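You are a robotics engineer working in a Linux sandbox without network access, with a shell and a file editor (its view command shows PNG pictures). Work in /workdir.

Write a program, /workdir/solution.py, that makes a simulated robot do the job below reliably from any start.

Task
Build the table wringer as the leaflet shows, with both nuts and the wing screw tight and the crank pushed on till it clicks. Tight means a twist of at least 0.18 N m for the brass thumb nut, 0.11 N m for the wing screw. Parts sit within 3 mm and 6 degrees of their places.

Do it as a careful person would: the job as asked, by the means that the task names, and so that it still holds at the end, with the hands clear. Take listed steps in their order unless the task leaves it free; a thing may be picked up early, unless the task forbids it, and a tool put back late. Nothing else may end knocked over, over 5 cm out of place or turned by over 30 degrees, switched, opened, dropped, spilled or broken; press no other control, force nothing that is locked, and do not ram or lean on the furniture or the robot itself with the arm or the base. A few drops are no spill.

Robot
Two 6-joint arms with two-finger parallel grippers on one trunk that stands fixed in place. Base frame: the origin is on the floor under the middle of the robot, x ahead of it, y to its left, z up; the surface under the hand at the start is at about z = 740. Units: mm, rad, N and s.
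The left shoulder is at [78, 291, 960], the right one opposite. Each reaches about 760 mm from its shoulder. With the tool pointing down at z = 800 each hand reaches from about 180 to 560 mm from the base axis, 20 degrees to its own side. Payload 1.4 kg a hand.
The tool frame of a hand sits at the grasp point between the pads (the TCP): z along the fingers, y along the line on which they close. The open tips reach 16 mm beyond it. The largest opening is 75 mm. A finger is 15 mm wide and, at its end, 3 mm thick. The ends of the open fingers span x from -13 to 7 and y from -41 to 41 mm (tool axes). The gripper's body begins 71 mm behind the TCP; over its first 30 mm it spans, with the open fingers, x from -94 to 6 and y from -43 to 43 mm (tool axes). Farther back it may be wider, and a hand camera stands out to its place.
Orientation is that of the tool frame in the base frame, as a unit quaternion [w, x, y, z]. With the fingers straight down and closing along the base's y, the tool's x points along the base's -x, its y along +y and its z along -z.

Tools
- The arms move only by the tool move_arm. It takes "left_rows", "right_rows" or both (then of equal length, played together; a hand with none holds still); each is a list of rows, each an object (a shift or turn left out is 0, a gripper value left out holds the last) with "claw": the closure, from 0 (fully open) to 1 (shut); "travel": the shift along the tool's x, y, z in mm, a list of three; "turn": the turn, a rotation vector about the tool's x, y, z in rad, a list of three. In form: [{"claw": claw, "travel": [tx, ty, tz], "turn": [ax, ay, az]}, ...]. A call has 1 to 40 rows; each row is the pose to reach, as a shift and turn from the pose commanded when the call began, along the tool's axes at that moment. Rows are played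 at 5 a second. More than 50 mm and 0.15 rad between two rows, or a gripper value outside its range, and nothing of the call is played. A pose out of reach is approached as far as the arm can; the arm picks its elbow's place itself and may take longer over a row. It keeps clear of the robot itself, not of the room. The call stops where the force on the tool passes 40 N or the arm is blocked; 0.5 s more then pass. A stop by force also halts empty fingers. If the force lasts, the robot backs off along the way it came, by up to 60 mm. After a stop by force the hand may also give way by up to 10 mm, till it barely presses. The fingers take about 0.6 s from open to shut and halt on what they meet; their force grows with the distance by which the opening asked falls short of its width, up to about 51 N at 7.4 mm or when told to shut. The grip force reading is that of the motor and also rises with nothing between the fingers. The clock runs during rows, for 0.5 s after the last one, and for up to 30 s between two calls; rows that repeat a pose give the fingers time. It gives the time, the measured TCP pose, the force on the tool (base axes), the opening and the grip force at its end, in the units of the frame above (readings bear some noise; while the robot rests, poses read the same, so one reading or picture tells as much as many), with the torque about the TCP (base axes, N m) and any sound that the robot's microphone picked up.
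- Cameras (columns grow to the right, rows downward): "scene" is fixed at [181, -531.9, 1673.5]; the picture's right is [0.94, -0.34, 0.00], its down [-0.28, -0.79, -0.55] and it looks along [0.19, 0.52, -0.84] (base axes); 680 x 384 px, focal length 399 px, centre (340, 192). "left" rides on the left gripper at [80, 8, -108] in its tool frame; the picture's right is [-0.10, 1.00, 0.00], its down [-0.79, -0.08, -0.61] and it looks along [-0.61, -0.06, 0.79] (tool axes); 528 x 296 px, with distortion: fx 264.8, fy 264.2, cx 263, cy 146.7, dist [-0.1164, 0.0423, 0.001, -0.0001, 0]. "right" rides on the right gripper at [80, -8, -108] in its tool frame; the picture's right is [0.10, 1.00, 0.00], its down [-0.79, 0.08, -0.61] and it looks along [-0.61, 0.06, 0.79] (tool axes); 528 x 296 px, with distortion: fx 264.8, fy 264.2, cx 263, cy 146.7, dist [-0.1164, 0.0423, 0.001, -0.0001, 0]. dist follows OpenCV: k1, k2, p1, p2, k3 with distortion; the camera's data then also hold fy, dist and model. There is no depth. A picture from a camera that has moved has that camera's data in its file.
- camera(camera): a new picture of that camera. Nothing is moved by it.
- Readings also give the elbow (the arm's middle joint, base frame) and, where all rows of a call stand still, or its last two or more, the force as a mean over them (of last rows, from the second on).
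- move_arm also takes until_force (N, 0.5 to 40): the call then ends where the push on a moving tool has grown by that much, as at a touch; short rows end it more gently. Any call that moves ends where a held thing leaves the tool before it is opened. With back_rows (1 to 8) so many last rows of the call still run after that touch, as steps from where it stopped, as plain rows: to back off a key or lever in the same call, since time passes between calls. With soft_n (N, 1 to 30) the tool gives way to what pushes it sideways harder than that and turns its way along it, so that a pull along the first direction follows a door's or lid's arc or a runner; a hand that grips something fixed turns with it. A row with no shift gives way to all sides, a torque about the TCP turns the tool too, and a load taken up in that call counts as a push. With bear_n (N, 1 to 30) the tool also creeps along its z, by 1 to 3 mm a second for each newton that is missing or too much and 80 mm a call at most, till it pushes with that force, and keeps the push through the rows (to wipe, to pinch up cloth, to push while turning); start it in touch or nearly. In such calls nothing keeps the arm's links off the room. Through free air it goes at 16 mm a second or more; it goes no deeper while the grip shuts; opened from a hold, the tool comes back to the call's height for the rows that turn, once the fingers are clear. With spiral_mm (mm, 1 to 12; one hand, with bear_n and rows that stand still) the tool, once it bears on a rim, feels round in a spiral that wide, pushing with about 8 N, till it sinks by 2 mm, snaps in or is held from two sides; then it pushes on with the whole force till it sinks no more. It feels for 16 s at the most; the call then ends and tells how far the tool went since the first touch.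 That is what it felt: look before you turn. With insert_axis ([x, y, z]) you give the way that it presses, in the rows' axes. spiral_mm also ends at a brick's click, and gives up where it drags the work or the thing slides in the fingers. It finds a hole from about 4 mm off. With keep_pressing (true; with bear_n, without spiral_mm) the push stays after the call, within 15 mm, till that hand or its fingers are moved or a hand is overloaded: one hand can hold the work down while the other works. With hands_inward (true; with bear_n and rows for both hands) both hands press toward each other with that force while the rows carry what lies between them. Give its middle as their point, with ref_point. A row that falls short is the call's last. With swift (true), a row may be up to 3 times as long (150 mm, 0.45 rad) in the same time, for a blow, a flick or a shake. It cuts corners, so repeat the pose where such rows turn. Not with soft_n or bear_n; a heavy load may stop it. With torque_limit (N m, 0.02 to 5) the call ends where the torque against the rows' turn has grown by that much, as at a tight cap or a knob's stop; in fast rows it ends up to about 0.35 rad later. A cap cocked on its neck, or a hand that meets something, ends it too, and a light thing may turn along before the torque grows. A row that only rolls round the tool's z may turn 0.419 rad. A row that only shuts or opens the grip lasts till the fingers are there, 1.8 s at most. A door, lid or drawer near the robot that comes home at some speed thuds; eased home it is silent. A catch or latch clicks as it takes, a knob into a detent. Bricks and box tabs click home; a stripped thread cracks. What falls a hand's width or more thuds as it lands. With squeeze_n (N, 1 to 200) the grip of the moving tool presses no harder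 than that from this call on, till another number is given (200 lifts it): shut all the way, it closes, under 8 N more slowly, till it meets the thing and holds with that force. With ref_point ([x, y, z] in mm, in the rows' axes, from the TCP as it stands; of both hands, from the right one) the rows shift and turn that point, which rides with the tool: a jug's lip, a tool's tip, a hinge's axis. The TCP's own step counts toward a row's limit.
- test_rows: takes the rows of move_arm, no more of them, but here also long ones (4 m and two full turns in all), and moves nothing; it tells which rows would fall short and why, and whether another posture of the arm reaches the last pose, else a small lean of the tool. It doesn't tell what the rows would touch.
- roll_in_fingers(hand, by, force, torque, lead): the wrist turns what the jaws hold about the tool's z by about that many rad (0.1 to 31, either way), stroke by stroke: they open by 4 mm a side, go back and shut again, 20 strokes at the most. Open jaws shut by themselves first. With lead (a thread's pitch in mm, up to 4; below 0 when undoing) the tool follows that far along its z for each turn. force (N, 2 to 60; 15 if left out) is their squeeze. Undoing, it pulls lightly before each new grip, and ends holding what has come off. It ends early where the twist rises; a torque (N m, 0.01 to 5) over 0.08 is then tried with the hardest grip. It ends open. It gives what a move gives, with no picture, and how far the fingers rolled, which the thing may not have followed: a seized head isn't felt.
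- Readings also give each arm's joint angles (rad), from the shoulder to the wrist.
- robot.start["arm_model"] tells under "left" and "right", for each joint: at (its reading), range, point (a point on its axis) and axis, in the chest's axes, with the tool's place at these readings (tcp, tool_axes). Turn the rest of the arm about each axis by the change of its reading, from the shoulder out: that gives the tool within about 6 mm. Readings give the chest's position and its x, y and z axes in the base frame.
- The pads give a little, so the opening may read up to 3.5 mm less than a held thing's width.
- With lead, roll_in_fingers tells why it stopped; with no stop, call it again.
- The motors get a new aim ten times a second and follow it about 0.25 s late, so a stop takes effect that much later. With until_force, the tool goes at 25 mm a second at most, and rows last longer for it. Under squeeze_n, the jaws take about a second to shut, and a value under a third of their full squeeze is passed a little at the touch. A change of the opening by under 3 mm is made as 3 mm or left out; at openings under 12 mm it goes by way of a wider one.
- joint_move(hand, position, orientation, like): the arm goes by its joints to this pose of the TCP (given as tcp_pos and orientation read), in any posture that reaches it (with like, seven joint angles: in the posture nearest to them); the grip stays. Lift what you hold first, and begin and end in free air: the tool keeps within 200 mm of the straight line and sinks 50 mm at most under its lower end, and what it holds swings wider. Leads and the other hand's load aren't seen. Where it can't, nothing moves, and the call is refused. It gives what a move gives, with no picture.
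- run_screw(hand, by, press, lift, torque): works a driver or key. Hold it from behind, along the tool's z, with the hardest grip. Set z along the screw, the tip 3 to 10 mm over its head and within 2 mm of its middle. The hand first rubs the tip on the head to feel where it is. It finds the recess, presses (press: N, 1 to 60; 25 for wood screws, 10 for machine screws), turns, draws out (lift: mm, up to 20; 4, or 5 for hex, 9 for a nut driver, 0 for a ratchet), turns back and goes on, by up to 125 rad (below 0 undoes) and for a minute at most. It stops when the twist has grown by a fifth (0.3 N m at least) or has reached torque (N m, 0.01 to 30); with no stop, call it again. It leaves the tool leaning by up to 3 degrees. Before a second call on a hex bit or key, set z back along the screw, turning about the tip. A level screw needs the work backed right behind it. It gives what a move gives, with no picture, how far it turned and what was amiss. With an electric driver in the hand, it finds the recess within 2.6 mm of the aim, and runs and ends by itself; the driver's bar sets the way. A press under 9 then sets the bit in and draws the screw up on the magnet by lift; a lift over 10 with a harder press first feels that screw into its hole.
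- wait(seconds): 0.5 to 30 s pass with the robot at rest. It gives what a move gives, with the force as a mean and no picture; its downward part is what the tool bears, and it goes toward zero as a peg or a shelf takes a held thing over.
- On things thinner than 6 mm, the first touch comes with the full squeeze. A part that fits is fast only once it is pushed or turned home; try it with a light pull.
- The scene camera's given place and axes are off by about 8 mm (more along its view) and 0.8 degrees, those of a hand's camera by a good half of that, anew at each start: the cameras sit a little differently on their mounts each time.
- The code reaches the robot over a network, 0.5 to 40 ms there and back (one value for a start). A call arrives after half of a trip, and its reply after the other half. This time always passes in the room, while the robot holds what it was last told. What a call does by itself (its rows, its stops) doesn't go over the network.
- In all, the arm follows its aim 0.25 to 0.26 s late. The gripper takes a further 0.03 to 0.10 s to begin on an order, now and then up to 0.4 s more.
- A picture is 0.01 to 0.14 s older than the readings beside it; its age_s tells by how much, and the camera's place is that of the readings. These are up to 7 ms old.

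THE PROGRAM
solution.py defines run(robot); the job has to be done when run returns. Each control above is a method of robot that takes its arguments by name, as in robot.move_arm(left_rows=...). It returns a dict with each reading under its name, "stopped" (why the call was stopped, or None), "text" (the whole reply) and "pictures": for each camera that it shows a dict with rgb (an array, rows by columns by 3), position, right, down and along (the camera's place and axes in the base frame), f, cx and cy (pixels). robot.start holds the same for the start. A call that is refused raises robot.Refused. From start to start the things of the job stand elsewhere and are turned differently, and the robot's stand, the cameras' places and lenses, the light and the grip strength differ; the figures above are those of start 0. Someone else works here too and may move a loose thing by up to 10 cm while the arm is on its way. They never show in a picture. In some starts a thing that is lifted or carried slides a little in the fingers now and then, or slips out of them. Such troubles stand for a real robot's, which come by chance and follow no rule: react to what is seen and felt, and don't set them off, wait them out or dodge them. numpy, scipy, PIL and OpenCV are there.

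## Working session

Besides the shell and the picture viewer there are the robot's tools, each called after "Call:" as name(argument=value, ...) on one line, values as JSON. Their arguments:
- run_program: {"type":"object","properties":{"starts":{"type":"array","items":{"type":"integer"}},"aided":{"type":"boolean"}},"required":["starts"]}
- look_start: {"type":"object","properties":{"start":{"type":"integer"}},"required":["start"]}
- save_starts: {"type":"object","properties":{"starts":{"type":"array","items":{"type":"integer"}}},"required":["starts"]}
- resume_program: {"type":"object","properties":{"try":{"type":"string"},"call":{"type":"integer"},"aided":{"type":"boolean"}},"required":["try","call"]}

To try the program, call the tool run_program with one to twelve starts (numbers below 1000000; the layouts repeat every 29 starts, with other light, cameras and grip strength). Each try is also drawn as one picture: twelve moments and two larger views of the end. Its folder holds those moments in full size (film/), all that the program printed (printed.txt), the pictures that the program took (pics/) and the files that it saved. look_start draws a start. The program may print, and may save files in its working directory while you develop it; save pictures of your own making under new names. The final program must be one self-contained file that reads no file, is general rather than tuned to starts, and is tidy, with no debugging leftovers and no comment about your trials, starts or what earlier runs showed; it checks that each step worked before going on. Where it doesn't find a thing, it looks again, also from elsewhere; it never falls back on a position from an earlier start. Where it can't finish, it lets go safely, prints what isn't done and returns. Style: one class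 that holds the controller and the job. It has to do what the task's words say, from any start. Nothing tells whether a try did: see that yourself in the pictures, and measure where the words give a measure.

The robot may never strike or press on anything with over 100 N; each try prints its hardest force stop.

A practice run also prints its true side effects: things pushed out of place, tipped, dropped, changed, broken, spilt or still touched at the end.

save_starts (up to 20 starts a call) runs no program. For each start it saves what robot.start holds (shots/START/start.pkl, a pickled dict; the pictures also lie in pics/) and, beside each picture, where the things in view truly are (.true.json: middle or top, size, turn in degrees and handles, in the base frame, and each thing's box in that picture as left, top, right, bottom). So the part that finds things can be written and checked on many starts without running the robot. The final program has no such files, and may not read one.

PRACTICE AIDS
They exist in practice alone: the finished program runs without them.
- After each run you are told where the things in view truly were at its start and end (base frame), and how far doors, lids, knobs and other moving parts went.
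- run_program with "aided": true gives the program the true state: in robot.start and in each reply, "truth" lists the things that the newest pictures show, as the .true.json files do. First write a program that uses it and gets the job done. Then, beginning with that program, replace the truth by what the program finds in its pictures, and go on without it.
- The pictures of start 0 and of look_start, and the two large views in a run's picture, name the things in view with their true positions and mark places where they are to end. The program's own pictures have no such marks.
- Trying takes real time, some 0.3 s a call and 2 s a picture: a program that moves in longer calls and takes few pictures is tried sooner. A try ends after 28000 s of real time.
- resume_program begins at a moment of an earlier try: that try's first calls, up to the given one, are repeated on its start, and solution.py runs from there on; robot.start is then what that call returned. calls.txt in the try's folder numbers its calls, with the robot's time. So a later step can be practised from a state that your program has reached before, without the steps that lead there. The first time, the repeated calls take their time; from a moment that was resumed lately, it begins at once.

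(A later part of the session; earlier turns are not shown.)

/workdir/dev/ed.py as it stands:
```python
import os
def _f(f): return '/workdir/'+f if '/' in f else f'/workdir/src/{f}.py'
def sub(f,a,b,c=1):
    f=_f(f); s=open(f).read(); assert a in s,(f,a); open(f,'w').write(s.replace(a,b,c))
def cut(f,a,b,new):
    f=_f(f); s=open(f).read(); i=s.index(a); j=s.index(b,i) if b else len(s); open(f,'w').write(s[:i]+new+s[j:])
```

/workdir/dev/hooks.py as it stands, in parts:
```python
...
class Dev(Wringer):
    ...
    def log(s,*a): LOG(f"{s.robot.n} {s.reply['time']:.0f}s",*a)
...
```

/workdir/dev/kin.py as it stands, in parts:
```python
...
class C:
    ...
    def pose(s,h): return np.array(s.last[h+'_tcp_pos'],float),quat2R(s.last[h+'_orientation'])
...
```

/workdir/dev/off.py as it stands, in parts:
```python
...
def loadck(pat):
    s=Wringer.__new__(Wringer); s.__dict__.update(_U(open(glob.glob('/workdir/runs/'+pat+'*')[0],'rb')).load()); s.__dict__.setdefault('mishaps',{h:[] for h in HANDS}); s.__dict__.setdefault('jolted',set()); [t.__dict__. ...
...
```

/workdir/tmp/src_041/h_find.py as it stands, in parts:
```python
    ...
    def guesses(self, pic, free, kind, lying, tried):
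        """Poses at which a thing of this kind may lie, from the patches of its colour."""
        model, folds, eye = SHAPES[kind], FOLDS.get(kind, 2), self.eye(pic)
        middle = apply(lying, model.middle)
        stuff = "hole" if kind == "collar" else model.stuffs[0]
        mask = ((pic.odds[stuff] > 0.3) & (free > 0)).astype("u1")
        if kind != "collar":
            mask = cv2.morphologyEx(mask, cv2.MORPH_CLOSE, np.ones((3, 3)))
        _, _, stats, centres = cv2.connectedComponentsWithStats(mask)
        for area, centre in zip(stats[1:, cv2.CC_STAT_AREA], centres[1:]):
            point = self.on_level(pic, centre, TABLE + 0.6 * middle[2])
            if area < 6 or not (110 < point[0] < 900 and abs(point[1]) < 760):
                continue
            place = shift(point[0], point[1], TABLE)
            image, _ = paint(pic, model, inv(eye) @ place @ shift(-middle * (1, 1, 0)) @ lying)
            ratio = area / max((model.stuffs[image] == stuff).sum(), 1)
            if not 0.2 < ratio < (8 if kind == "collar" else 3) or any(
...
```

```bash
cd /workdir; cat tmp/c214.py; cat dev/off.py; cat dev/resurvey.py; sed -n 1,120p src/e_parts.py
```

```text
exec(open('/workdir/dev/off.py').read())
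run='043_start214'
s=loadck(run+'/ck*survey')
for t in s.things: print(t.kind,t.pose[:3,3])
print(s.table)
s.things=[t for t in s.things if not(t.kind=='collar' and t.pose[1,3]>500)]
ims=[]
for n in (41,43,46,48,51,54):
    pic,st=loadpic(run,n)
    free=s.free_pixels(pic)
    G=list(s.guesses(pic,free,'collar',np.eye(4),[]))
    print(n,pic.hand,[(g[:2,3].round(),round(s.judge('collar',g,[(pic,free)])[0],2)) for g in G])
    T=inv(s.eye(pic))@shift(248,-226,740); u=project(pic,apply(T,[0,0,12])); print('  at',u)
    if (u>0).all() and (u<pic.size).all():
        a=(u-25).astype(int)
        c=cut_out(pic.rgb.astype('u1'),a,(50,50)); o=cut_out(pic.odds['hole'],a,(50,50)); print(o.max(),(o>.3).sum())
        ims+=[cv2.resize(c,None,fx=6,fy=6,interpolation=cv2.INTER_NEAREST),cv2.resize(np.dstack([(o*60+128).astype('u1')]*3),None,fx=6,fy=6,interpolation=cv2.INTER_NEAREST)]
cv2.imwrite('tmp/a.png',np.hstack(ims)[...,::-1])
"""offline helpers"""
import sys,pickle,glob,time,json; sys.path.insert(0,'/workdir/dev')
exec(''.join(open(f).read() for f in sorted(glob.glob('/workdir/src/[a-y]*.py'))))
from sheet import sheet
np.set_printoptions(suppress=True,precision=2,linewidth=200)
def qpose(r,h):
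    w,x,y,z=r[h+'_orientation']; T=shift(r[h+'_tcp_pos']); T[:3,:3]=Rotation.from_quat([x,y,z,w]).as_matrix(); return T
def blank():
    return Wringer(Record(start={k:v for h in HANDS for k,v in ((h+'_tcp_pos',PARKED[h][:3,3]),(h+'_orientation',np.roll(Rotation.from_matrix(PARKED[h][:3,:3]).as_quat(),1)),(h+'_width',75))}))
def offline(L,fing=None):
    s=blank()
    P=[]
    for h in HANDS:
        S=[p for p in L if p['cam']==h]
        m=np.array([inv(qpose(p['read'],h))@picture(p).given for p in S]); s.given[h]=m[0]@twist(np.median(untwist(inv(m[0])@m),0))
        s.mount[h],q=fit_mount(h,[(picture(p),p['read'][h+'_width']) for p in S[:8]])
    for p in L:
        if p['cam']=='scene': P.append(None); continue
        h=p['cam']; pic=picture(p); pic.hand=h; pic.q=inverse(h,pic.given@inv(s.given[h]))[0]; pic.hidden=hand_mask(pic,s.mount[h],p['read'][h+'_width']); pic.tag=p['tag']; pic.raw=p; P.append(pic)
    return s,P
def draw(pic,items,s=3,box=None,gam=.7,mask=False):
    im=(255*(pic.rgb/255.)**gam).astype('u1')
    if mask: im[cv2.morphologyEx(pic.hidden.astype('u1'),cv2.MORPH_GRADIENT,np.ones((2,2)))>0]=(0,255,0)
    im=cv2.resize(im,None,fx=s,fy=s,interpolation=cv2.INTER_CUBIC)
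    for i,(M,T) in enumerate(items):
        E=visible_edges(pic,M,T,[o for j,o in enumerate(items) if j!=i])
        for u in E.pixels: cv2.circle(im,tuple((((u+.5)*s-.5)*16).astype(int)),int(5*s),(255,0,255) if i%2==0 else (0,255,255),-1,cv2.LINE_AA,4)
    if box is not None: im=im[int(max(box[1],0)*s):int(box[3]*s),int(max(box[0],0)*s):int(box[2]*s)]
    return im
def crop(pic,M,T,size=330,others=()):
    u=project(pic,apply(T,M.corners)); a=np.clip(u.min(0)-8,0,[510,280]); b=np.clip(u.max(0)+8,a+10,[528,296]); im=draw(pic,[(M,T),*others],4,(*a,*b)); s=size/max(im.shape[:2]); return cv2.resize(im,None,fx=s,fy=s,interpolation=cv2.INTER_AREA)
exec(open('/workdir/dev/hooks.py').read().split('class Dev')[0].replace('precision=1','precision=2'))
def loadck(pat):
    s=Wringer.__new__(Wringer); s.__dict__.update(_U(open(glob.glob('/workdir/runs/'+pat+'*')[0],'rb')).load()); s.__dict__.setdefault('mishaps',{h:[] for h in HANDS}); s.__dict__.setdefault('jolted',set()); [t.__dict__.setdefault('snags',0) for t in s.things]; return s
def loadpic(run,n):
    d=_U(open(f'/workdir/runs/{run}/ov/{n:04d}.pkl','rb')).load(); p=Record(**d['pic']); p.rgb=p.rgb.astype('f4'); p.odds=None; return p,d['state']
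def allpics(run): return [loadpic(run,int(f[-8:-4]))[0] for f in sorted(glob.glob(f'/workdir/runs/{run}/ov/*.pkl'))]
from off import *
def resurvey(r,v=False):
    c=loadck(r+'/ck'); s=blank(); s.mount,s.given,s.lens=c.mount,c.given,c.lens; P=allpics(r)[:16]
    if v:
        j=s.judge
        def judge(kind,pose,views):
            o=j(kind,pose,views)
            if kind in v: print('   ',kind,pose[:2,3].round(),round(yaw_of(pose)/DEG),round(o[0],2))
            return o
        s.judge=judge
    t=time.time(); s.find_frame(P); s.collect(P); 
    return s,P,[s.missing(g) for g in GROUPS if s.missing(g)],round(time.time()-t)
if __name__=='__main__':
    s,P,m,t=resurvey(sys.argv[1],sys.argv[2:]); print(m,t); print([(t.kind,*t.pose[:2,3].round().tolist()) for t in s.things])
# ---------------------------------------------------------------------------------------------
# The wringer. Its x runs along the rollers to the crank, its front is at -y. The origin of each
# part is in the middle of its underside; that of a roller, crank or screw is on its axis.

SIGNS = (1, -1)
STUDS = ((100.0, -16.5), (-100.0, 16.5))
PIN_X, PIN_Y = 60.0, 57.6


def frame_shape():
    pieces = [box(-124.6, 115, -69.3, 69.3, 3, 13.6, "green"),
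              prism([(-24, 13.6), (24, 13.6), (14, 99.6), (-14, 99.6)], "x", -123, -119.4, "red")]
    for stud in STUDS:
        pieces += [rod(stud, "z", 175.5, 215.8, 3.7, "steel"),
                   rod(stud, "z", 215.8, 219.5, 3.7, "steel", 2.2)]
    for s in SIGNS:
        pieces.append(prism([(-49.3, 13.6), (49.3, 13.6), (26.6, 58), (-26.6, 58)], "x",
                            s * 92.5, s * 107.5, "green"))
        for t in SIGNS:
            pin, tip = (s * PIN_X, t * PIN_Y), 93.3 if t > 0 else 112.3
            post = [(6.9, 58), (26.6, 58), (26.6, 175.5), (10.8, 175.5), (6.9, 169.8)]
            pieces += [prism([(t * y, z) for y, z in post], "x", s * 92.5, s * 107.5, "green"),
                       rod(pin, "z", 13.6, 87.9, 5.6, "green"), rod(pin, "z", 87.9, tip, 4, "steel"),
                       rod(pin, "z", tip, tip + 5.4, 4, "steel", 2.8)]
    return solid(pieces, 4)


def slider_shape(x, y, core, prongs, stuff):
    """A bearing or pressure block: a core between two flanges, each with two prongs."""
    pieces = [box(-8.95, 8.95, -5.55, 5.55, *core, stuff)]
    for s in SIGNS:
        pieces.append(box(s * 8.95, s * x, -y, y, *core, stuff))
        pieces += [box(s * 8.95, s * x, t * 7.25, t * y, *prongs, stuff) for t in SIGNS]
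    return solid(pieces, 1.5)


def pan_shape():
    floor = [(s * x, t * y) for s, t, order in ((1, 1, 1), (-1, 1, -1), (-1, -1, 1), (1, -1, -1))
             for x, y in ((88.8, 45), (84, 49.9))[::order]]
    pieces = [prism(floor, "z", 0, 2, "white")]
    for s in SIGNS:
        for low, high, stuff in ((0, 19.9, "wall"), (19.9, 20, "rim")):
            pieces += [box(-84, 84, s * 47.2, s * 49.9, low, high, stuff),
                       box(s * 86.1, s * 88.8, -45, 45, low, high, stuff)]
    return solid(pieces, 4)


def roller_shape(long_end, stuff):
    return solid([rod((0, 0), "x", -85.4, 85.4, 22, stuff), rod((0, 0), "x", -115.6, -85.4, 6, "steel"),
                  rod((0, 0), "x", 85.4, long_end, 6, "steel")])


def spring_shape():
    bow = ((0, 20.6), (20, 19.2), (45, 13.6), (80, 8.3), (117.8, 8.3))
    pieces = [box(s * 115.3, s * 117.8, -6, 6, 0, 5.8, "blue") for s in SIGNS]
    pieces += [prism([(s * a, b), (s * c, d), (s * c, d - 2.5), (s * a, b - 2.5)], "y", -6, 6, "blue")
               for s in SIGNS for (a, b), (c, d) in zip(bow, bow[1:])]
    return solid(pieces)


def screw_shape():
    wing = [box(-23.9, 23.9, -2.3, 2.3, 44.13, 59.57, "black"),
            box(-23.9, 23.9, -5.57, 5.57, 47.4, 56.3, "black")]
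    wing += [rod((s * 2.3, z), "x", -22.9, 22.9, 3.3, "black") for s in SIGNS for z in (47.4, 56.3)]
    return solid(wing + [rod((0, 0), "z", 40.3, 57.5, 7.8, "black"), rod((0, 0), "z", 2, 40.3, 3.85, "steel"),
                         rod((0, 0), "z", 0, 2, 2.3, "steel", 3.85)], 1.5, rocking=5 * DEG)


def crank_shape():
    return solid([rod((0, 0), "x", 0, 21.4, 11.7, "red"), rod((0, 0), "x", -0.02, 0.01, 6.9, "hole"),
                  box(12.1, 18.7, 9, 65.4, -7.4, 7.4, "red"),
                  rod((60, 0), "x", 18.7, 25.7, 5, "beech", 12), rod((60, 0), "x", 25.7, 66, 12, "beech"),
                  rod((60, 0), "x", 66, 69, 12, "beech", 10.5)], 2)


SHAPES = {
    "frame": frame_shape(),
    "pan": pan_shape(),
    "bearing": slider_shape(12.6, 14, (0, 15.8), (15.8, 21.3), "brass"),
    "wooden roller": roller_shape(137, "beech"),
    "top roller": roller_shape(115.6, "white"),
    "block": slider_shape(12.4, 13.6, (7.3, 25.9), (0, 7.3), "black"),
    "spring": spring_shape(),
    "beam": solid([box(-114, 114, -27, 27, 0, 16, "red"), rod((0, 0), "z", 16, 20.1, 10.4, "brass"),
                   hole((0, 0), 20.1, 4.45)] + [hole(stud, 16, 4.45) for stud in STUDS]),
    "collar": solid([rod((0, 0), "z", 0, 12, 9.5, "steel"), hole((0, 0), 12, 4.3)], 1.5),
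    "nut": solid([rod((0, 0), "z", 5.2, 17, 13.35, "brass"), hole((0, 0), 17, 4.15)], 1.5),
    "screw": screw_shape(),
    "board": solid([box(-80, 80, -25, 25, 0, 12, "wood")]
                   + [hole((s * PIN_X, 0), 12, 4.7) for s in SIGNS]),
    "guide": solid([rod((0, 0), "z", 0, 22, 10.1, "yellow"), hole((0, 0), 22, 4.4)], 1.5),
    "crank": crank_shape(),
    "holder": solid([box(-21.7, 21.7, -21.7, 21.7, 0, 37.5, "wood"), hole((0, 0), 37.5, 4.85)], 2),
    "cradle": solid([box(-82, 82, -72, 72, 0, 8, "wood")]
                    + [box(-75, 75, s * y - 3, s * y + 3, 8, 15, "wood")
                       for s in SIGNS for y in (21, 61)], 4),
    "leaflet": solid([prism([(0, 5), (150, 265), (152, 264), (2, 4)], "y", -211, 211, "paper")], 8),
}
# The front of the robot's own beam, which may hide things from a hand's camera.
SHELF = solid([box(100, 157, y, y + 80, 800, 843, "black") for y in range(-400, 400, 80)], 40)
# How a thing lies on the table, where it does not stand on its origin; on what else it may lie.
LYING = {"wooden roller": shift(0, 0, 22), "top roller": shift(0, 0, 22), "crank": shift(0, 0, 11.9),
         "screw": shift(0, 40, 7.8) @ spin("x", 90 * DEG)}
FLIPPED_CRANK = LYING["crank"] @ spin("x", np.pi)
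SUPPORTS = {"wooden roller": ("cradle", 8), "top roller": ("cradle", 8), "board": ("holder", 37.5)}
# Into how many like sectors a turn about the vertical divides; 0 for round things.
FOLDS = {"frame": 1, "wooden roller": 1, "screw": 1, "crank": 1, "leaflet": 1, "holder": 4,
         "collar": 0, "nut": 0, "guide": 0}


@lru_cache(None)
def skin(kind, step=9):
    """Points spread evenly over a thing."""
    model = SHAPES[kind]
    step = min(model.radius / 3, step)
    points = np.stack(grid(*(np.linspace(a, b, int((b - a) / step) + 2)
                             for a, b in zip(model.low, model.high))), 1)
    return points[abs(distance(model, points) + step / 6) < step / 2]
```

```bash
cd /workdir; for r in runs/043_*; do echo $r $(grep CK $r/log.txt | tail -1) $(ls $r/ov/*.jpg | wc -l); done; echo; for r in runs/043_* runs/041_*; do grep -h "meas .* frame" $r/log.txt | awk -v r=$r '{s=$7; n=$9; if(n>100){b=int(s*10); c[b]++}} END{printf "%s: ", r; for(i=1;i<10;i++) printf "%d ", c[i]; print ""}'; done; cat dev/allideal.sh; cat dev/ideal.py | head -60
```

```text
runs/043_start202 1298 2271s CK crank cpu 254 rss 477 194
runs/043_start203 1313 2247s CK crank cpu 159 rss 483 194
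runs/043_start207 1283 2197s CK crank cpu 209 rss 346 191
runs/043_start214 791 1380s CK crash cpu 178 rss 425 177
runs/043_start215 1650 2809s CK crank cpu 331 rss 528 270
runs/043_start222 1623 2935s CK crash cpu 267 rss 374 266
runs/043_start223 1334 2212s CK crank cpu 230 rss 412 208
runs/043_start225 965 1729s CK crash cpu 214 rss 345 185
runs/043_start226 282 563s CK crash cpu 242 rss 522 66

runs/043_start202: 0 0 0 0 1 0 9 18 29 
runs/043_start203: 0 0 0 0 0 0 10 29 7 
runs/043_start207: 0 0 0 0 0 2 1 29 19 
runs/043_start214: 0 0 0 0 0 1 5 23 10 
runs/043_start215: 0 0 0 1 1 2 3 20 30 
runs/043_start222: 0 0 0 0 0 2 5 33 30 
runs/043_start223: 0 3 1 1 1 5 6 32 13 
runs/043_start225: 4 42 36 19 2 0 1 17 17 
runs/043_start226: 7 3 1 0 2 3 0 3 2 
runs/041_start144: 0 0 0 0 0 0 4 6 3 
runs/041_start149: 0 0 0 0 0 0 2 24 14 
runs/041_start155: 0 1 0 0 0 2 12 36 6 
runs/041_start156: 0 0 0 0 0 0 7 42 6 
runs/041_start157: 0 0 0 1 3 3 9 23 6 
runs/041_start158: 0 0 1 0 0 2 0 31 26 
runs/041_start159: 0 0 0 0 0 2 2 35 17 
runs/041_start160: 14 11 4 2 0 0 1 4 6 
runs/041_start161: 0 0 0 1 0 4 6 34 6 
#!/bin/bash
cd /workdir/dev; export OMP_NUM_THREADS=1
printf '%s\n' "$@" | xargs -P2 -I{} sh -c 'python3 ideal.py 0 {} 2>&1 | cut -c1-230 | tail -5 > ../tmp/ideal_$(echo {} | tr / _).txt'
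for p in "$@"; do cat ../tmp/ideal_$(echo $p | tr / _).txt; done
"""the job's planning on an ideal robot"""
from off import *
RG=np.random.default_rng(int(__import__("os").environ.get("SEED",0)))
class Ideal(Wringer):
    T=0;N=0;V=True
    def say(s,*a):
        if s.V: print(f'{s.T:.0f}s cpu{time.process_time():.0f}',*a,flush=True)
    def reading(s,h): return s.order[h]
    def width(s,h): return s.w[h]
    def play(s,h,orders,opening=None,hold=2,**o):
        orders=list(orders); v=untwist(inv(np.array([s.order[h]]+orders[:-1]))@np.array(orders))
        if not o.get('swift'): assert norm(v[:,:3]).max()<50 and norm(v[:,3:]).max()<.15,v
        m=inverse(h,np.array(orders))[1].min()
        if m<0: s.say('OUT OF REACH',m,sys._getframe(2).f_code.co_name)
        s.order[h]=orders[-1]; s.T+=.2*(len(orders)+hold)+.5; s.N+=1
        if opening is not None: s.opening[h]=opening; s.w[h]=max(opening,s.expect_w); s.T+=.5
        return True
    def look(s,h): return Record(hand=h)
    def locate(s,*a,**k): return Record(good=True,share=1,count=99)
    def check_load(s,*a,**k): return Record(good=True,share=1,count=99)
    def pick(s,th,leg):
        s.expect_w=GRIPS[th.kind].width; s.picks+=1; return super().pick(th,leg)
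    def swing(s,e,a,h,g,w):
        s.expect_w=w; s.say('swing',e,round(a/DEG),h,w); s.swings+=1; super().swing(e,a,h,g,w); s.frame.pose=s.frame.pose@flat(*RG.normal(size=3)*(6,6,.035),0); s.say('  frame',s.frame.pose[:2,3].round(),round(yaw_of(s.frame.pose)/DEG))
    def plan(s,th,goal,*a,**k):
        try: L=super().plan(th,goal,*a,**k)
        except Setback:
            a=s.rate(th,s.resting(th,th.pose)); b=s.rate(th,s.resting(th,th.pose),False)
            near=sorted((round(float(norm((o.pose-th.pose)[:2,3]))),o.kind) for o in s.things if o is not th)[:2]
            print('  FAIL',th.kind,'at',th.pose[:3,3].round(),round(yaw_of(th.pose)/DEG),'start',a.rated.min(1),'reach only',b.rated.min(1),'goal',goal.rated.min(1),near,'frame',s.frame.pose[:2,3].round(),round(yaw_of(s.frame.pose)/DEG)); raise
        g=GRIPS[th.kind]; o=''
        for l in L:
            k=norm((g.poses-l.grip).reshape(-1,16)).argmin(); o+=f' [{l.hand} {l.cost:.1f} t{g.tilts[k]} l{g.leans[k]} -> {l.end.poses[l.last][:3,3].round()}]'
        s.say('plan',th.kind,th.pose[:2,3].round(),o); return L
    def walks(s,*b):
        t=time.time(); W=super().walks(*b); s.say('walks',len(W),f'{time.time()-t:.1f}s',*[(round(w.cost,1),[(int(e),round(a/DEG)) for e,a in w.swings],[t.kind for t in w.in_way],w.pose[:2,3].round(),round(yaw_of(w.pose)/DEG)) for w in W[:1]]); return W
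def ideal(pat):
    s=loadck(pat); s.__class__=Ideal; s.w=dict(s.opening); s.expect_w=0; s.picks=s.swings=0; s.reply={'stopped':None,'left_force':[0,0,0],'right_force':[0,0,0]}
    for t in s.things: t.__dict__.setdefault('sits',bool(t.seat)); t.unsure=False
    s.bearable=POOR; s.clicked=False; s.mishaps={h:[] for h in HANDS}
    if not s.all_of('leaflet'): s.add_thing('leaflet',flat(788,-57,0))
    return s
def click_home(s,c,sp):
    if s.pushing(c,sp) is None: raise Setback('no push')
Ideal.click_home=click_home
def gauge(s,pic,th,h): return h[0]*th.seat.axis,True
Ideal.gauge=gauge
def collect(s,pics):
    for t in s.things: t.lost=False
Ideal.collect=collect
Ideal.misplaced=lambda s,p: False
def tug(s,th,hold):
    s.expect_w=20; p=th.pose; s.picks+=1
    try: Wringer.tug(s,th,hold)
    except Setback: print('  FAIL tug',th.kind,p[:2,3].round(),round(yaw_of(p)/DEG),'frame',s.frame.pose[:2,3].round(),round(yaw_of(s.frame.pose)/DEG)); raise
    print('  tug',th.kind,p[:2,3].round(),th.pose[:2,3].round(),flush=True)
Ideal.tug=tug
def tighten(s,th,sp):
    w=s.turning(th,sp); s.say('  turning',w and (w.hand,round(w.arc/DEG),round(w.merit))); th.pose=s.frame.pose@sp.pose
Ideal.tighten=tighten
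```

```bash
cd /workdir; cat > tmp/tb.py <<'E'
exec(open('/workdir/dev/off.py').read())
for r in sorted(glob.glob('runs/04[13]_*')):
    r=r[5:]
    try: s=loadck(r+'/ck*survey')
    except Exception as e: print(r,e); continue
    P=np.array([t.pose[:3,3] for t in s.things if t.kind!='leaflet'])
    print(r,int(r.split('start')[1])%29,s.table[:,2].round(),'things y',P[:,1].min().round(),P[:,1].max().round(),'x',P[:,0].min().round(),P[:,0].max().round(), 'ck',sorted(glob.glob('runs/'+r+'/ck*survey*'))[0][-17:])
E
OMP_NUM_THREADS=1 python3 tmp/tb.py; grep -n "def colour_odds" -A32 src/f_picture.py
```

```text
041_start144 28 [-703.  262. -595.] things y -493.0 500.0 x 298.0 793.0 ck ck0044_survey.pkl
041_start149 4 [-647.  272. -638.] things y -505.0 402.0 x 299.0 767.0 ck ck0044_survey.pkl
041_start155 10 [-794.  168. -494.] things y -328.0 499.0 x 224.0 632.0 ck ck0044_survey.pkl
041_start156 11 [-634.  206. -650.] things y -490.0 372.0 x 239.0 709.0 ck ck0044_survey.pkl
041_start157 12 [-588.  319. -699.] things y -586.0 398.0 x 371.0 719.0 ck ck0058_survey.pkl
041_start158 13 [-794.  262. -493.] things y -350.0 492.0 x 288.0 681.0 ck ck0044_survey.pkl
041_start159 14 [-709.  218. -586.] things y -420.0 410.0 x 277.0 720.0 ck ck0044_survey.pkl
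041_start160 15 [-786.  206. -492.] things y -322.0 538.0 x 232.0 665.0 ck ck0044_survey.pkl
041_start161 16 [-779.  213. -482.] things y -343.0 522.0 x 252.0 618.0 ck ck0044_survey.pkl
043_start202 28 [-693.  266. -583.] things y -493.0 500.0 x 298.0 794.0 ck ck0044_survey.pkl
043_start203 0 [-744.  216. -546.] things y -381.0 458.0 x 265.0 601.0 ck ck0044_survey.pkl
043_start207 4 [-647.  269. -634.] things y -497.0 409.0 x 301.0 770.0 ck ck0044_survey.pkl
043_start214 11 [-644.  144. -639.] things y -489.0 640.0 x 158.0 712.0 ck ck0054_survey.pkl
043_start215 12 [-602.  316. -706.] things y -586.0 398.0 x 372.0 720.0 ck ck0044_survey.pkl
043_start222 19 [-742.  149. -546.] things y -346.0 550.0 x 192.0 568.0 ck ck0044_survey.pkl
043_start223 20 [-592.  215. -696.] things y -535.0 365.0 x 237.0 686.0 ck ck0044_survey.pkl
043_start225 22 [-696.  259. -584.] things y -451.0 442.0 x 284.0 688.0 ck ck0044_survey.pkl
043_start226 23 [-880.  205. -387.] things y -248.0 629.0 x 234.0 675.0 ck ck0044_survey.pkl
242:def colour_odds(pic, ground):
243-    """For each stuff, a map of how much likelier it is than the table.
244-
245-    `ground` marks the pixels that should mostly show the table."""
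246-    logs = np.log(cv2.GaussianBlur(pic.rgb, (0, 0), 0.7) + 8)
247-    tone = np.stack([logs[..., 0] - logs[..., 1], logs[..., 2] - logs[..., 1], logs.mean(2)], -1)
248-    rows, columns = np.mgrid[:pic.size[1], :pic.size[0]]
249-    u, v = (columns - pic.centre[0]) / 264, (rows - pic.centre[1]) / 264
250-    terms = np.stack([1 + 0 * u, u, v, u * u + v * v], -1).astype("f4")
251-    pick = (ground if ground.sum() > 2000 else ~pic.hidden) & (rows % 3 == 0) & (columns % 3 == 0)
252-    tones, rows = tone[pick], terms[pick]
253-    slack = np.array([0.025, 0.03, 0.15])
254-    seeds = tones[::max(len(tones) // 80, 1)]
255-    alike = norm((tones - seeds[:, None]) / slack) < 1.2
256-    table = np.r_[[seeds[alike.sum(1).argmax()]], np.zeros((3, 3))]
257-    for _ in range(4):
258-        good = norm((tones - rows @ table) / slack) < 1.5
259-        A = rows[good]
260-        table = np.linalg.solve(A.T @ A + np.diag([1e-6, 10, 10, 10]), A.T @ tones[good])
261-    tone -= terms @ table.astype("f4")
262-
263-    def likeness(mean, spread):
264-        return np.exp(-0.5 * (((tone - np.float32(mean)) / np.float32(spread)) ** 2).sum(-1))
265-
266-    likes = {stuff: np.max([likeness(c, (0.05 + 0.2 * abs(c[0]), 0.06 + 0.18 * abs(c[1]),
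267-                                         0.3 if c[2] < 0.05 else 0.17)) for c in colours], 0)
268-             for stuff, colours in COLOURS.items()}
269-    bare = np.maximum(3 * likeness((0, 0, 0), (0.035, 0.04, 0.1)),
270-                      0.7 * likeness((0, -0.03, -0.3), (0.04, 0.05, 0.2)))
271-    rest = np.log(bare + 0.02 + 0.12 * np.max(list(likes.values()), 0))
272-    return {stuff: np.clip(np.log(like + 0.02) - rest, -2, 2) for stuff, like in likes.items()}
273-
274-
```

```bash
cd /workdir; cp -r src src_043; cat > tmp/e1.py <<'E'
from ed import *
sub('f_picture','''    return {stuff: np.clip(np.log(like + 0.02) - rest, -2, 2) for stuff, like in likes.items()}
''','''    odds = {stuff: np.clip(np.log(like + 0.02) - rest, -2, 2) for stuff, like in likes.items()}
    pits = cv2.morphologyEx(tone[..., 2], cv2.MORPH_BLACKHAT,
                            cv2.getStructuringElement(cv2.MORPH_ELLIPSE, (13, 13)))
    return {**odds, "pit": np.maximum(odds["hole"], pits - 0.1)}
''')
sub('h_find','''        stuff = "hole" if kind == "collar" else model.stuffs[0]
        mask = ((pic.odds[stuff] > 0.3) & (free > 0)).astype("u1")
        if kind != "collar":
            mask = cv2.morphologyEx(mask, cv2.MORPH_CLOSE, np.ones((3, 3)))
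''','''        stuff = "hole" if kind == "collar" else model.stuffs[0]
        mask = ((pic.odds["pit" if kind == "collar" else stuff] > 0.3) & (free > 0)).astype("u1")
        if kind != "collar":
            mask = cv2.morphologyEx(mask, cv2.MORPH_CLOSE, np.ones((3, 3)))
''')
E
PYTHONPATH=dev python3 tmp/e1.py; sed -i "s/pic.odds\['hole'\]/pic.odds['pit']/" tmp/c214.py; OMP_NUM_THREADS=1 python3 tmp/c214.py | tail -22
```

```text
collar [ 417.19 -148.97  740.  ]
bearing [450.81  88.86 740.  ]
cradle [549.86 356.21 740.  ]
collar [158.   640.06 740.  ]
[[   0.02    1.   -644.21]
 [  -1.      0.    144.5 ]
 [  -0.     -1.   -638.97]]
41 right [(array([ 183., -333.]), np.float64(0.52)), (array([ 717., -282.]), np.float64(0.5)), (array([ 240., -229.]), np.float64(1.26)), (array([ 241., -229.]), np.float64(1.28))]
  at [307.35  87.61]
1.1130279 68
43 right [(array([ 185., -477.]), np.float64(0.62)), (array([ 339., -504.]), 0), (array([ 101., -365.]), np.float64(0.48)), (array([ 413., -401.]), 0), (array([ 297., -351.]), 0), (array([ 551., -360.]), 0), (array([ 242., -227.]), np.float64(1.2))]
  at [332.12 160.09]
1.303964 159
46 right [(array([ 243., -229.]), 0), (array([ 243., -229.]), 0)]
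  at [246.75 110.04]
1.9778734 641
48 right []
  at [ 3363.38 -2342.05]
51 right [(array([ 350., -489.]), 0), (array([ 136., -545.]), np.float64(0.61))]
  at [-264.87 -892.32]
54 left [(array([179., 337.]), np.float64(0.55)), (array([180., 328.]), np.float64(0.7)), (array([181., 349.]), np.float64(0.57)), (array([132., 565.]), np.float64(0.36)), (array([108., 591.]), np.float64(0.37)), (array([133., 564.]), np.float64(0.36)), (array([140., 575.]), np.float64(0.36)), (array([153., 627.]), np.float64(0.85)), (array([154., 627.]), np.float64(0.65)), (array([164., 726.]), np.float64(0.56)), (array([163., 720.]), np.float64(0.55)), (array([399., 665.]), np.float64(0.79)), (array([427., 664.]), np.float64(0.77)), (array([433., 724.]), np.float64(0.82)), (array([445., 780.]), np.float64(0.73)), (array([462., 670.]), np.float64(0.73))]
  at [5.23e+09 7.24e+08]
```

View /workdir/tmp/a.png

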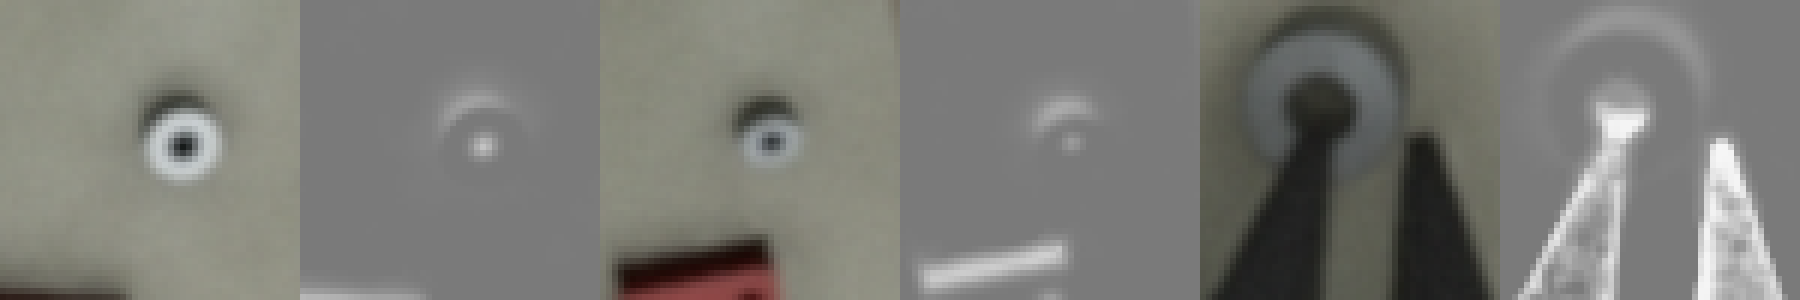

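```bash
cd /workdir; for r in runs/04[0-3]_*; do awk -v r=$r '/TUG (beam|board)/{p=1; print r, $4,$5,$6,$7,$8,$9,$10,$11,$12,$13; k=0} p&&/ mv /{k++; if(k==3){sub(/.*dz/,"   dz"); print}} p&&/tugged to/{print "   ",$5,$6,$7,$8; p=0} /SETBACK/{p=0}' $r/log.txt 2>/dev/null | paste - - - | head -4 | cut -c1-200; done; sed -n 60,90p dev/ideal.py; cat dev/far.py
```

```text
runs/041_start155 beam left [224.1 204.3 740. ] z [ 0. 0.	    [294. 197. 740.] 	
runs/041_start156 board right [ 709.2 -425.7 740. ] z [ 70.	    [ 715.4 -428.1 740.	runs/041_start156 board right [ 715.4 -428.1 740. ] z [ 70.
    [ 716.6 -427.3 740.	runs/041_start156 board right [ 716.6 -427.3 740. ] z [ 70.	    [ 717. -426.2 740.
runs/041_start156 board right [ 717. -426.2 740. ] z [ 70.	    [ 717.2 -428.6 740.	runs/041_start156 board right [ 717.2 -428.6 740. ] z [ 70.
    [ 719.8 -426.7 740.	runs/041_start156 board right [ 719.8 -426.7 740. ] z [ 70.	    [ 721.6 -427.9 740.
runs/041_start157 board right [ 575.5 -316.3 740. ] z [ 0.	    [ 583.6 -369.6 740.	runs/041_start157 board right [ 583.6 -369.6 740. ] z [ 26.
    [ 581.8 -382.6 740.		
runs/042_start185 board right [ 708.7 -425.2 740. ] z [ 63.	   dz 13.9 F [6.0, -1.0, 2.4] [0.0, 0.01, -0.05] 24.4	    [ 541.3 -512.7 740.
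runs/043_start203 board right [ 600.4 -186.5 740. ] z [ 45.	   dz 11.8 F [6.5, -0.9, 7.6] [-0.05, -0.07, 0.16] 24.2	    [ 503.9 -118.8 740.
runs/043_start215 board right [ 575.4 -317.3 740. ] z [ 10.	   dz 12.3 F [-8.7, 7.8, 16.9] [0.04, -0.05, -0.21] 23.8	    [ 583. -349.2 740.
runs/043_start215 board right [ 583. -349.2 740. ] z [ 26.	   dz 11.6 F [2.5, 5.6, 16.2] [-0.26, -0.07, -0.15] 23.2	    [ 580.6 -351.5 740.
runs/043_start215 board right [ 580.6 -351.5 740. ] z [ 16.	   dz 11.2 F [-8.4, 7.0, 13.3] [-0.09, -0.23, -0.04] 23.8	    [ 591.9 -383. 740.
runs/043_start215 board right [ 591.9 -383. 740. ] z [ 44.	   dz 11.3 F [4.6, 3.5, 9.0] [-0.06, -0.05, -0.12] 23.8	    [ 589.7 -385.7 740.
runs/043_start222 beam left [191.9 110.5 740. ] z [ 0. 0.	   dz 0.0 F [3.9, -2.9, 15.7] [-0.04, -0.07, -0.01] 24.4	    [192. 111.2 740. ]
runs/043_start222 beam left [192. 111.2 740. ] z [ 0. 0.	   dz 0.0 F [3.5, 0.8, 6.2] [-0.06, -0.15, 0.02] 23.9	    [191.4 111.1 740. ]
runs/043_start222 beam left [191.4 111.1 740. ] z [ 0. 0.	   dz 13.5 F [3.4, 1.3, 19.5] [0.08, 0.08, -0.1] 22.9	    [191.6 101.9 740. ]
runs/043_start222 beam left [191.6 101.9 740. ] z [ 0. 0.	   dz 0.0 F [2.2, -1.3, 12.2] [0.06, -0.21, 0.06] 23.9	    [191.2 100.9 740. ]
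runs/043_start223 board left [225.7 -36.8 740. ] z [ 1. -26.	runs/043_start223 board left [177.7 -18.2 740. ] z [-16. 6. -98.]	
Ideal.tighten=tighten
def whole(pat,V=True):
    s=ideal(pat); s.V=V; s.persist(s.place_frame); s.say('placed',s.picks,s.swings); p=s.picks
    for sp in [sp for st in STEPS for sp in st]: s.install(sp)
    s.V=True; s.say(pat[:11],'done picks',p,s.picks,'swings',s.swings,'calls',s.N,s.frame.pose[:2,3].round(),round(yaw_of(s.frame.pose)/DEG))
if __name__=='__main__':
    for p in sys.argv[2:]:
        try: whole(p,int(sys.argv[1]))
        except Setback as e: print(p,'SETBACK',e,flush=True)
exec(open('/workdir/dev/off.py').read())
import os
L={}
for f in sorted(glob.glob('/workdir/runs/*/ck*survey.pkl')):
    r=f.split('/')[-2]; L[int(r.split('start')[1])%29]=r
for lay in sorted(L):
    if len(sys.argv)>1 and str(lay) not in sys.argv[1:]: continue
    s=loadck(L[lay]+'/ck*survey')
    for t in s.things:
        if s.movable(t):
            c=s.pick_cost(t)
            if c>POOR:
                t0=time.time(); h=s.rough_hold(t); t0=time.time()-t0
                d=min(norm((apply(t.pose,t.model.middle)-shoulder(k))[:2]) for k in HANDS)
                if h:
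                    T=h.tool; hd=unit(T[:3,2]*(1,1,0)+1e-9); over=max((apply(T,finger_cuts(0,1)[0])-t.pose[:3,3])@hd)
                    W=min(h.ways,key=lambda way: way.cost+min(s.cost_there(t,way.way),8)); w=W.way
                    print(lay,L[lay],t.kind,f'd {d:.0f} c {c:.0f}',h.hand,f'tilt {np.degrees(np.arccos(-T[2,2])):.0f} over {over:.0f} yaw {yaw_of(inv(t.pose)@T)/DEG%90:.0f} reach {s.reach(h.hand,T):.3f} gap {s.clearance(h.hand,T[None],TUGS[t.kind].width,alone=True)[0]:.1f} lift {W.up[2]} rolled {T[2,1]:.2f} z {apply(T,[0,0,16])[2]-740:.0f} ways {len(h.ways)}',w.round(),f'then {s.cost_there(t,w):.1f} cpu {t0:.1f}',flush=True)
                else: print(lay,L[lay],t.kind,f'd {d:.0f} c {c:.0f} NONE cpu {t0:.1f}',flush=True)
```

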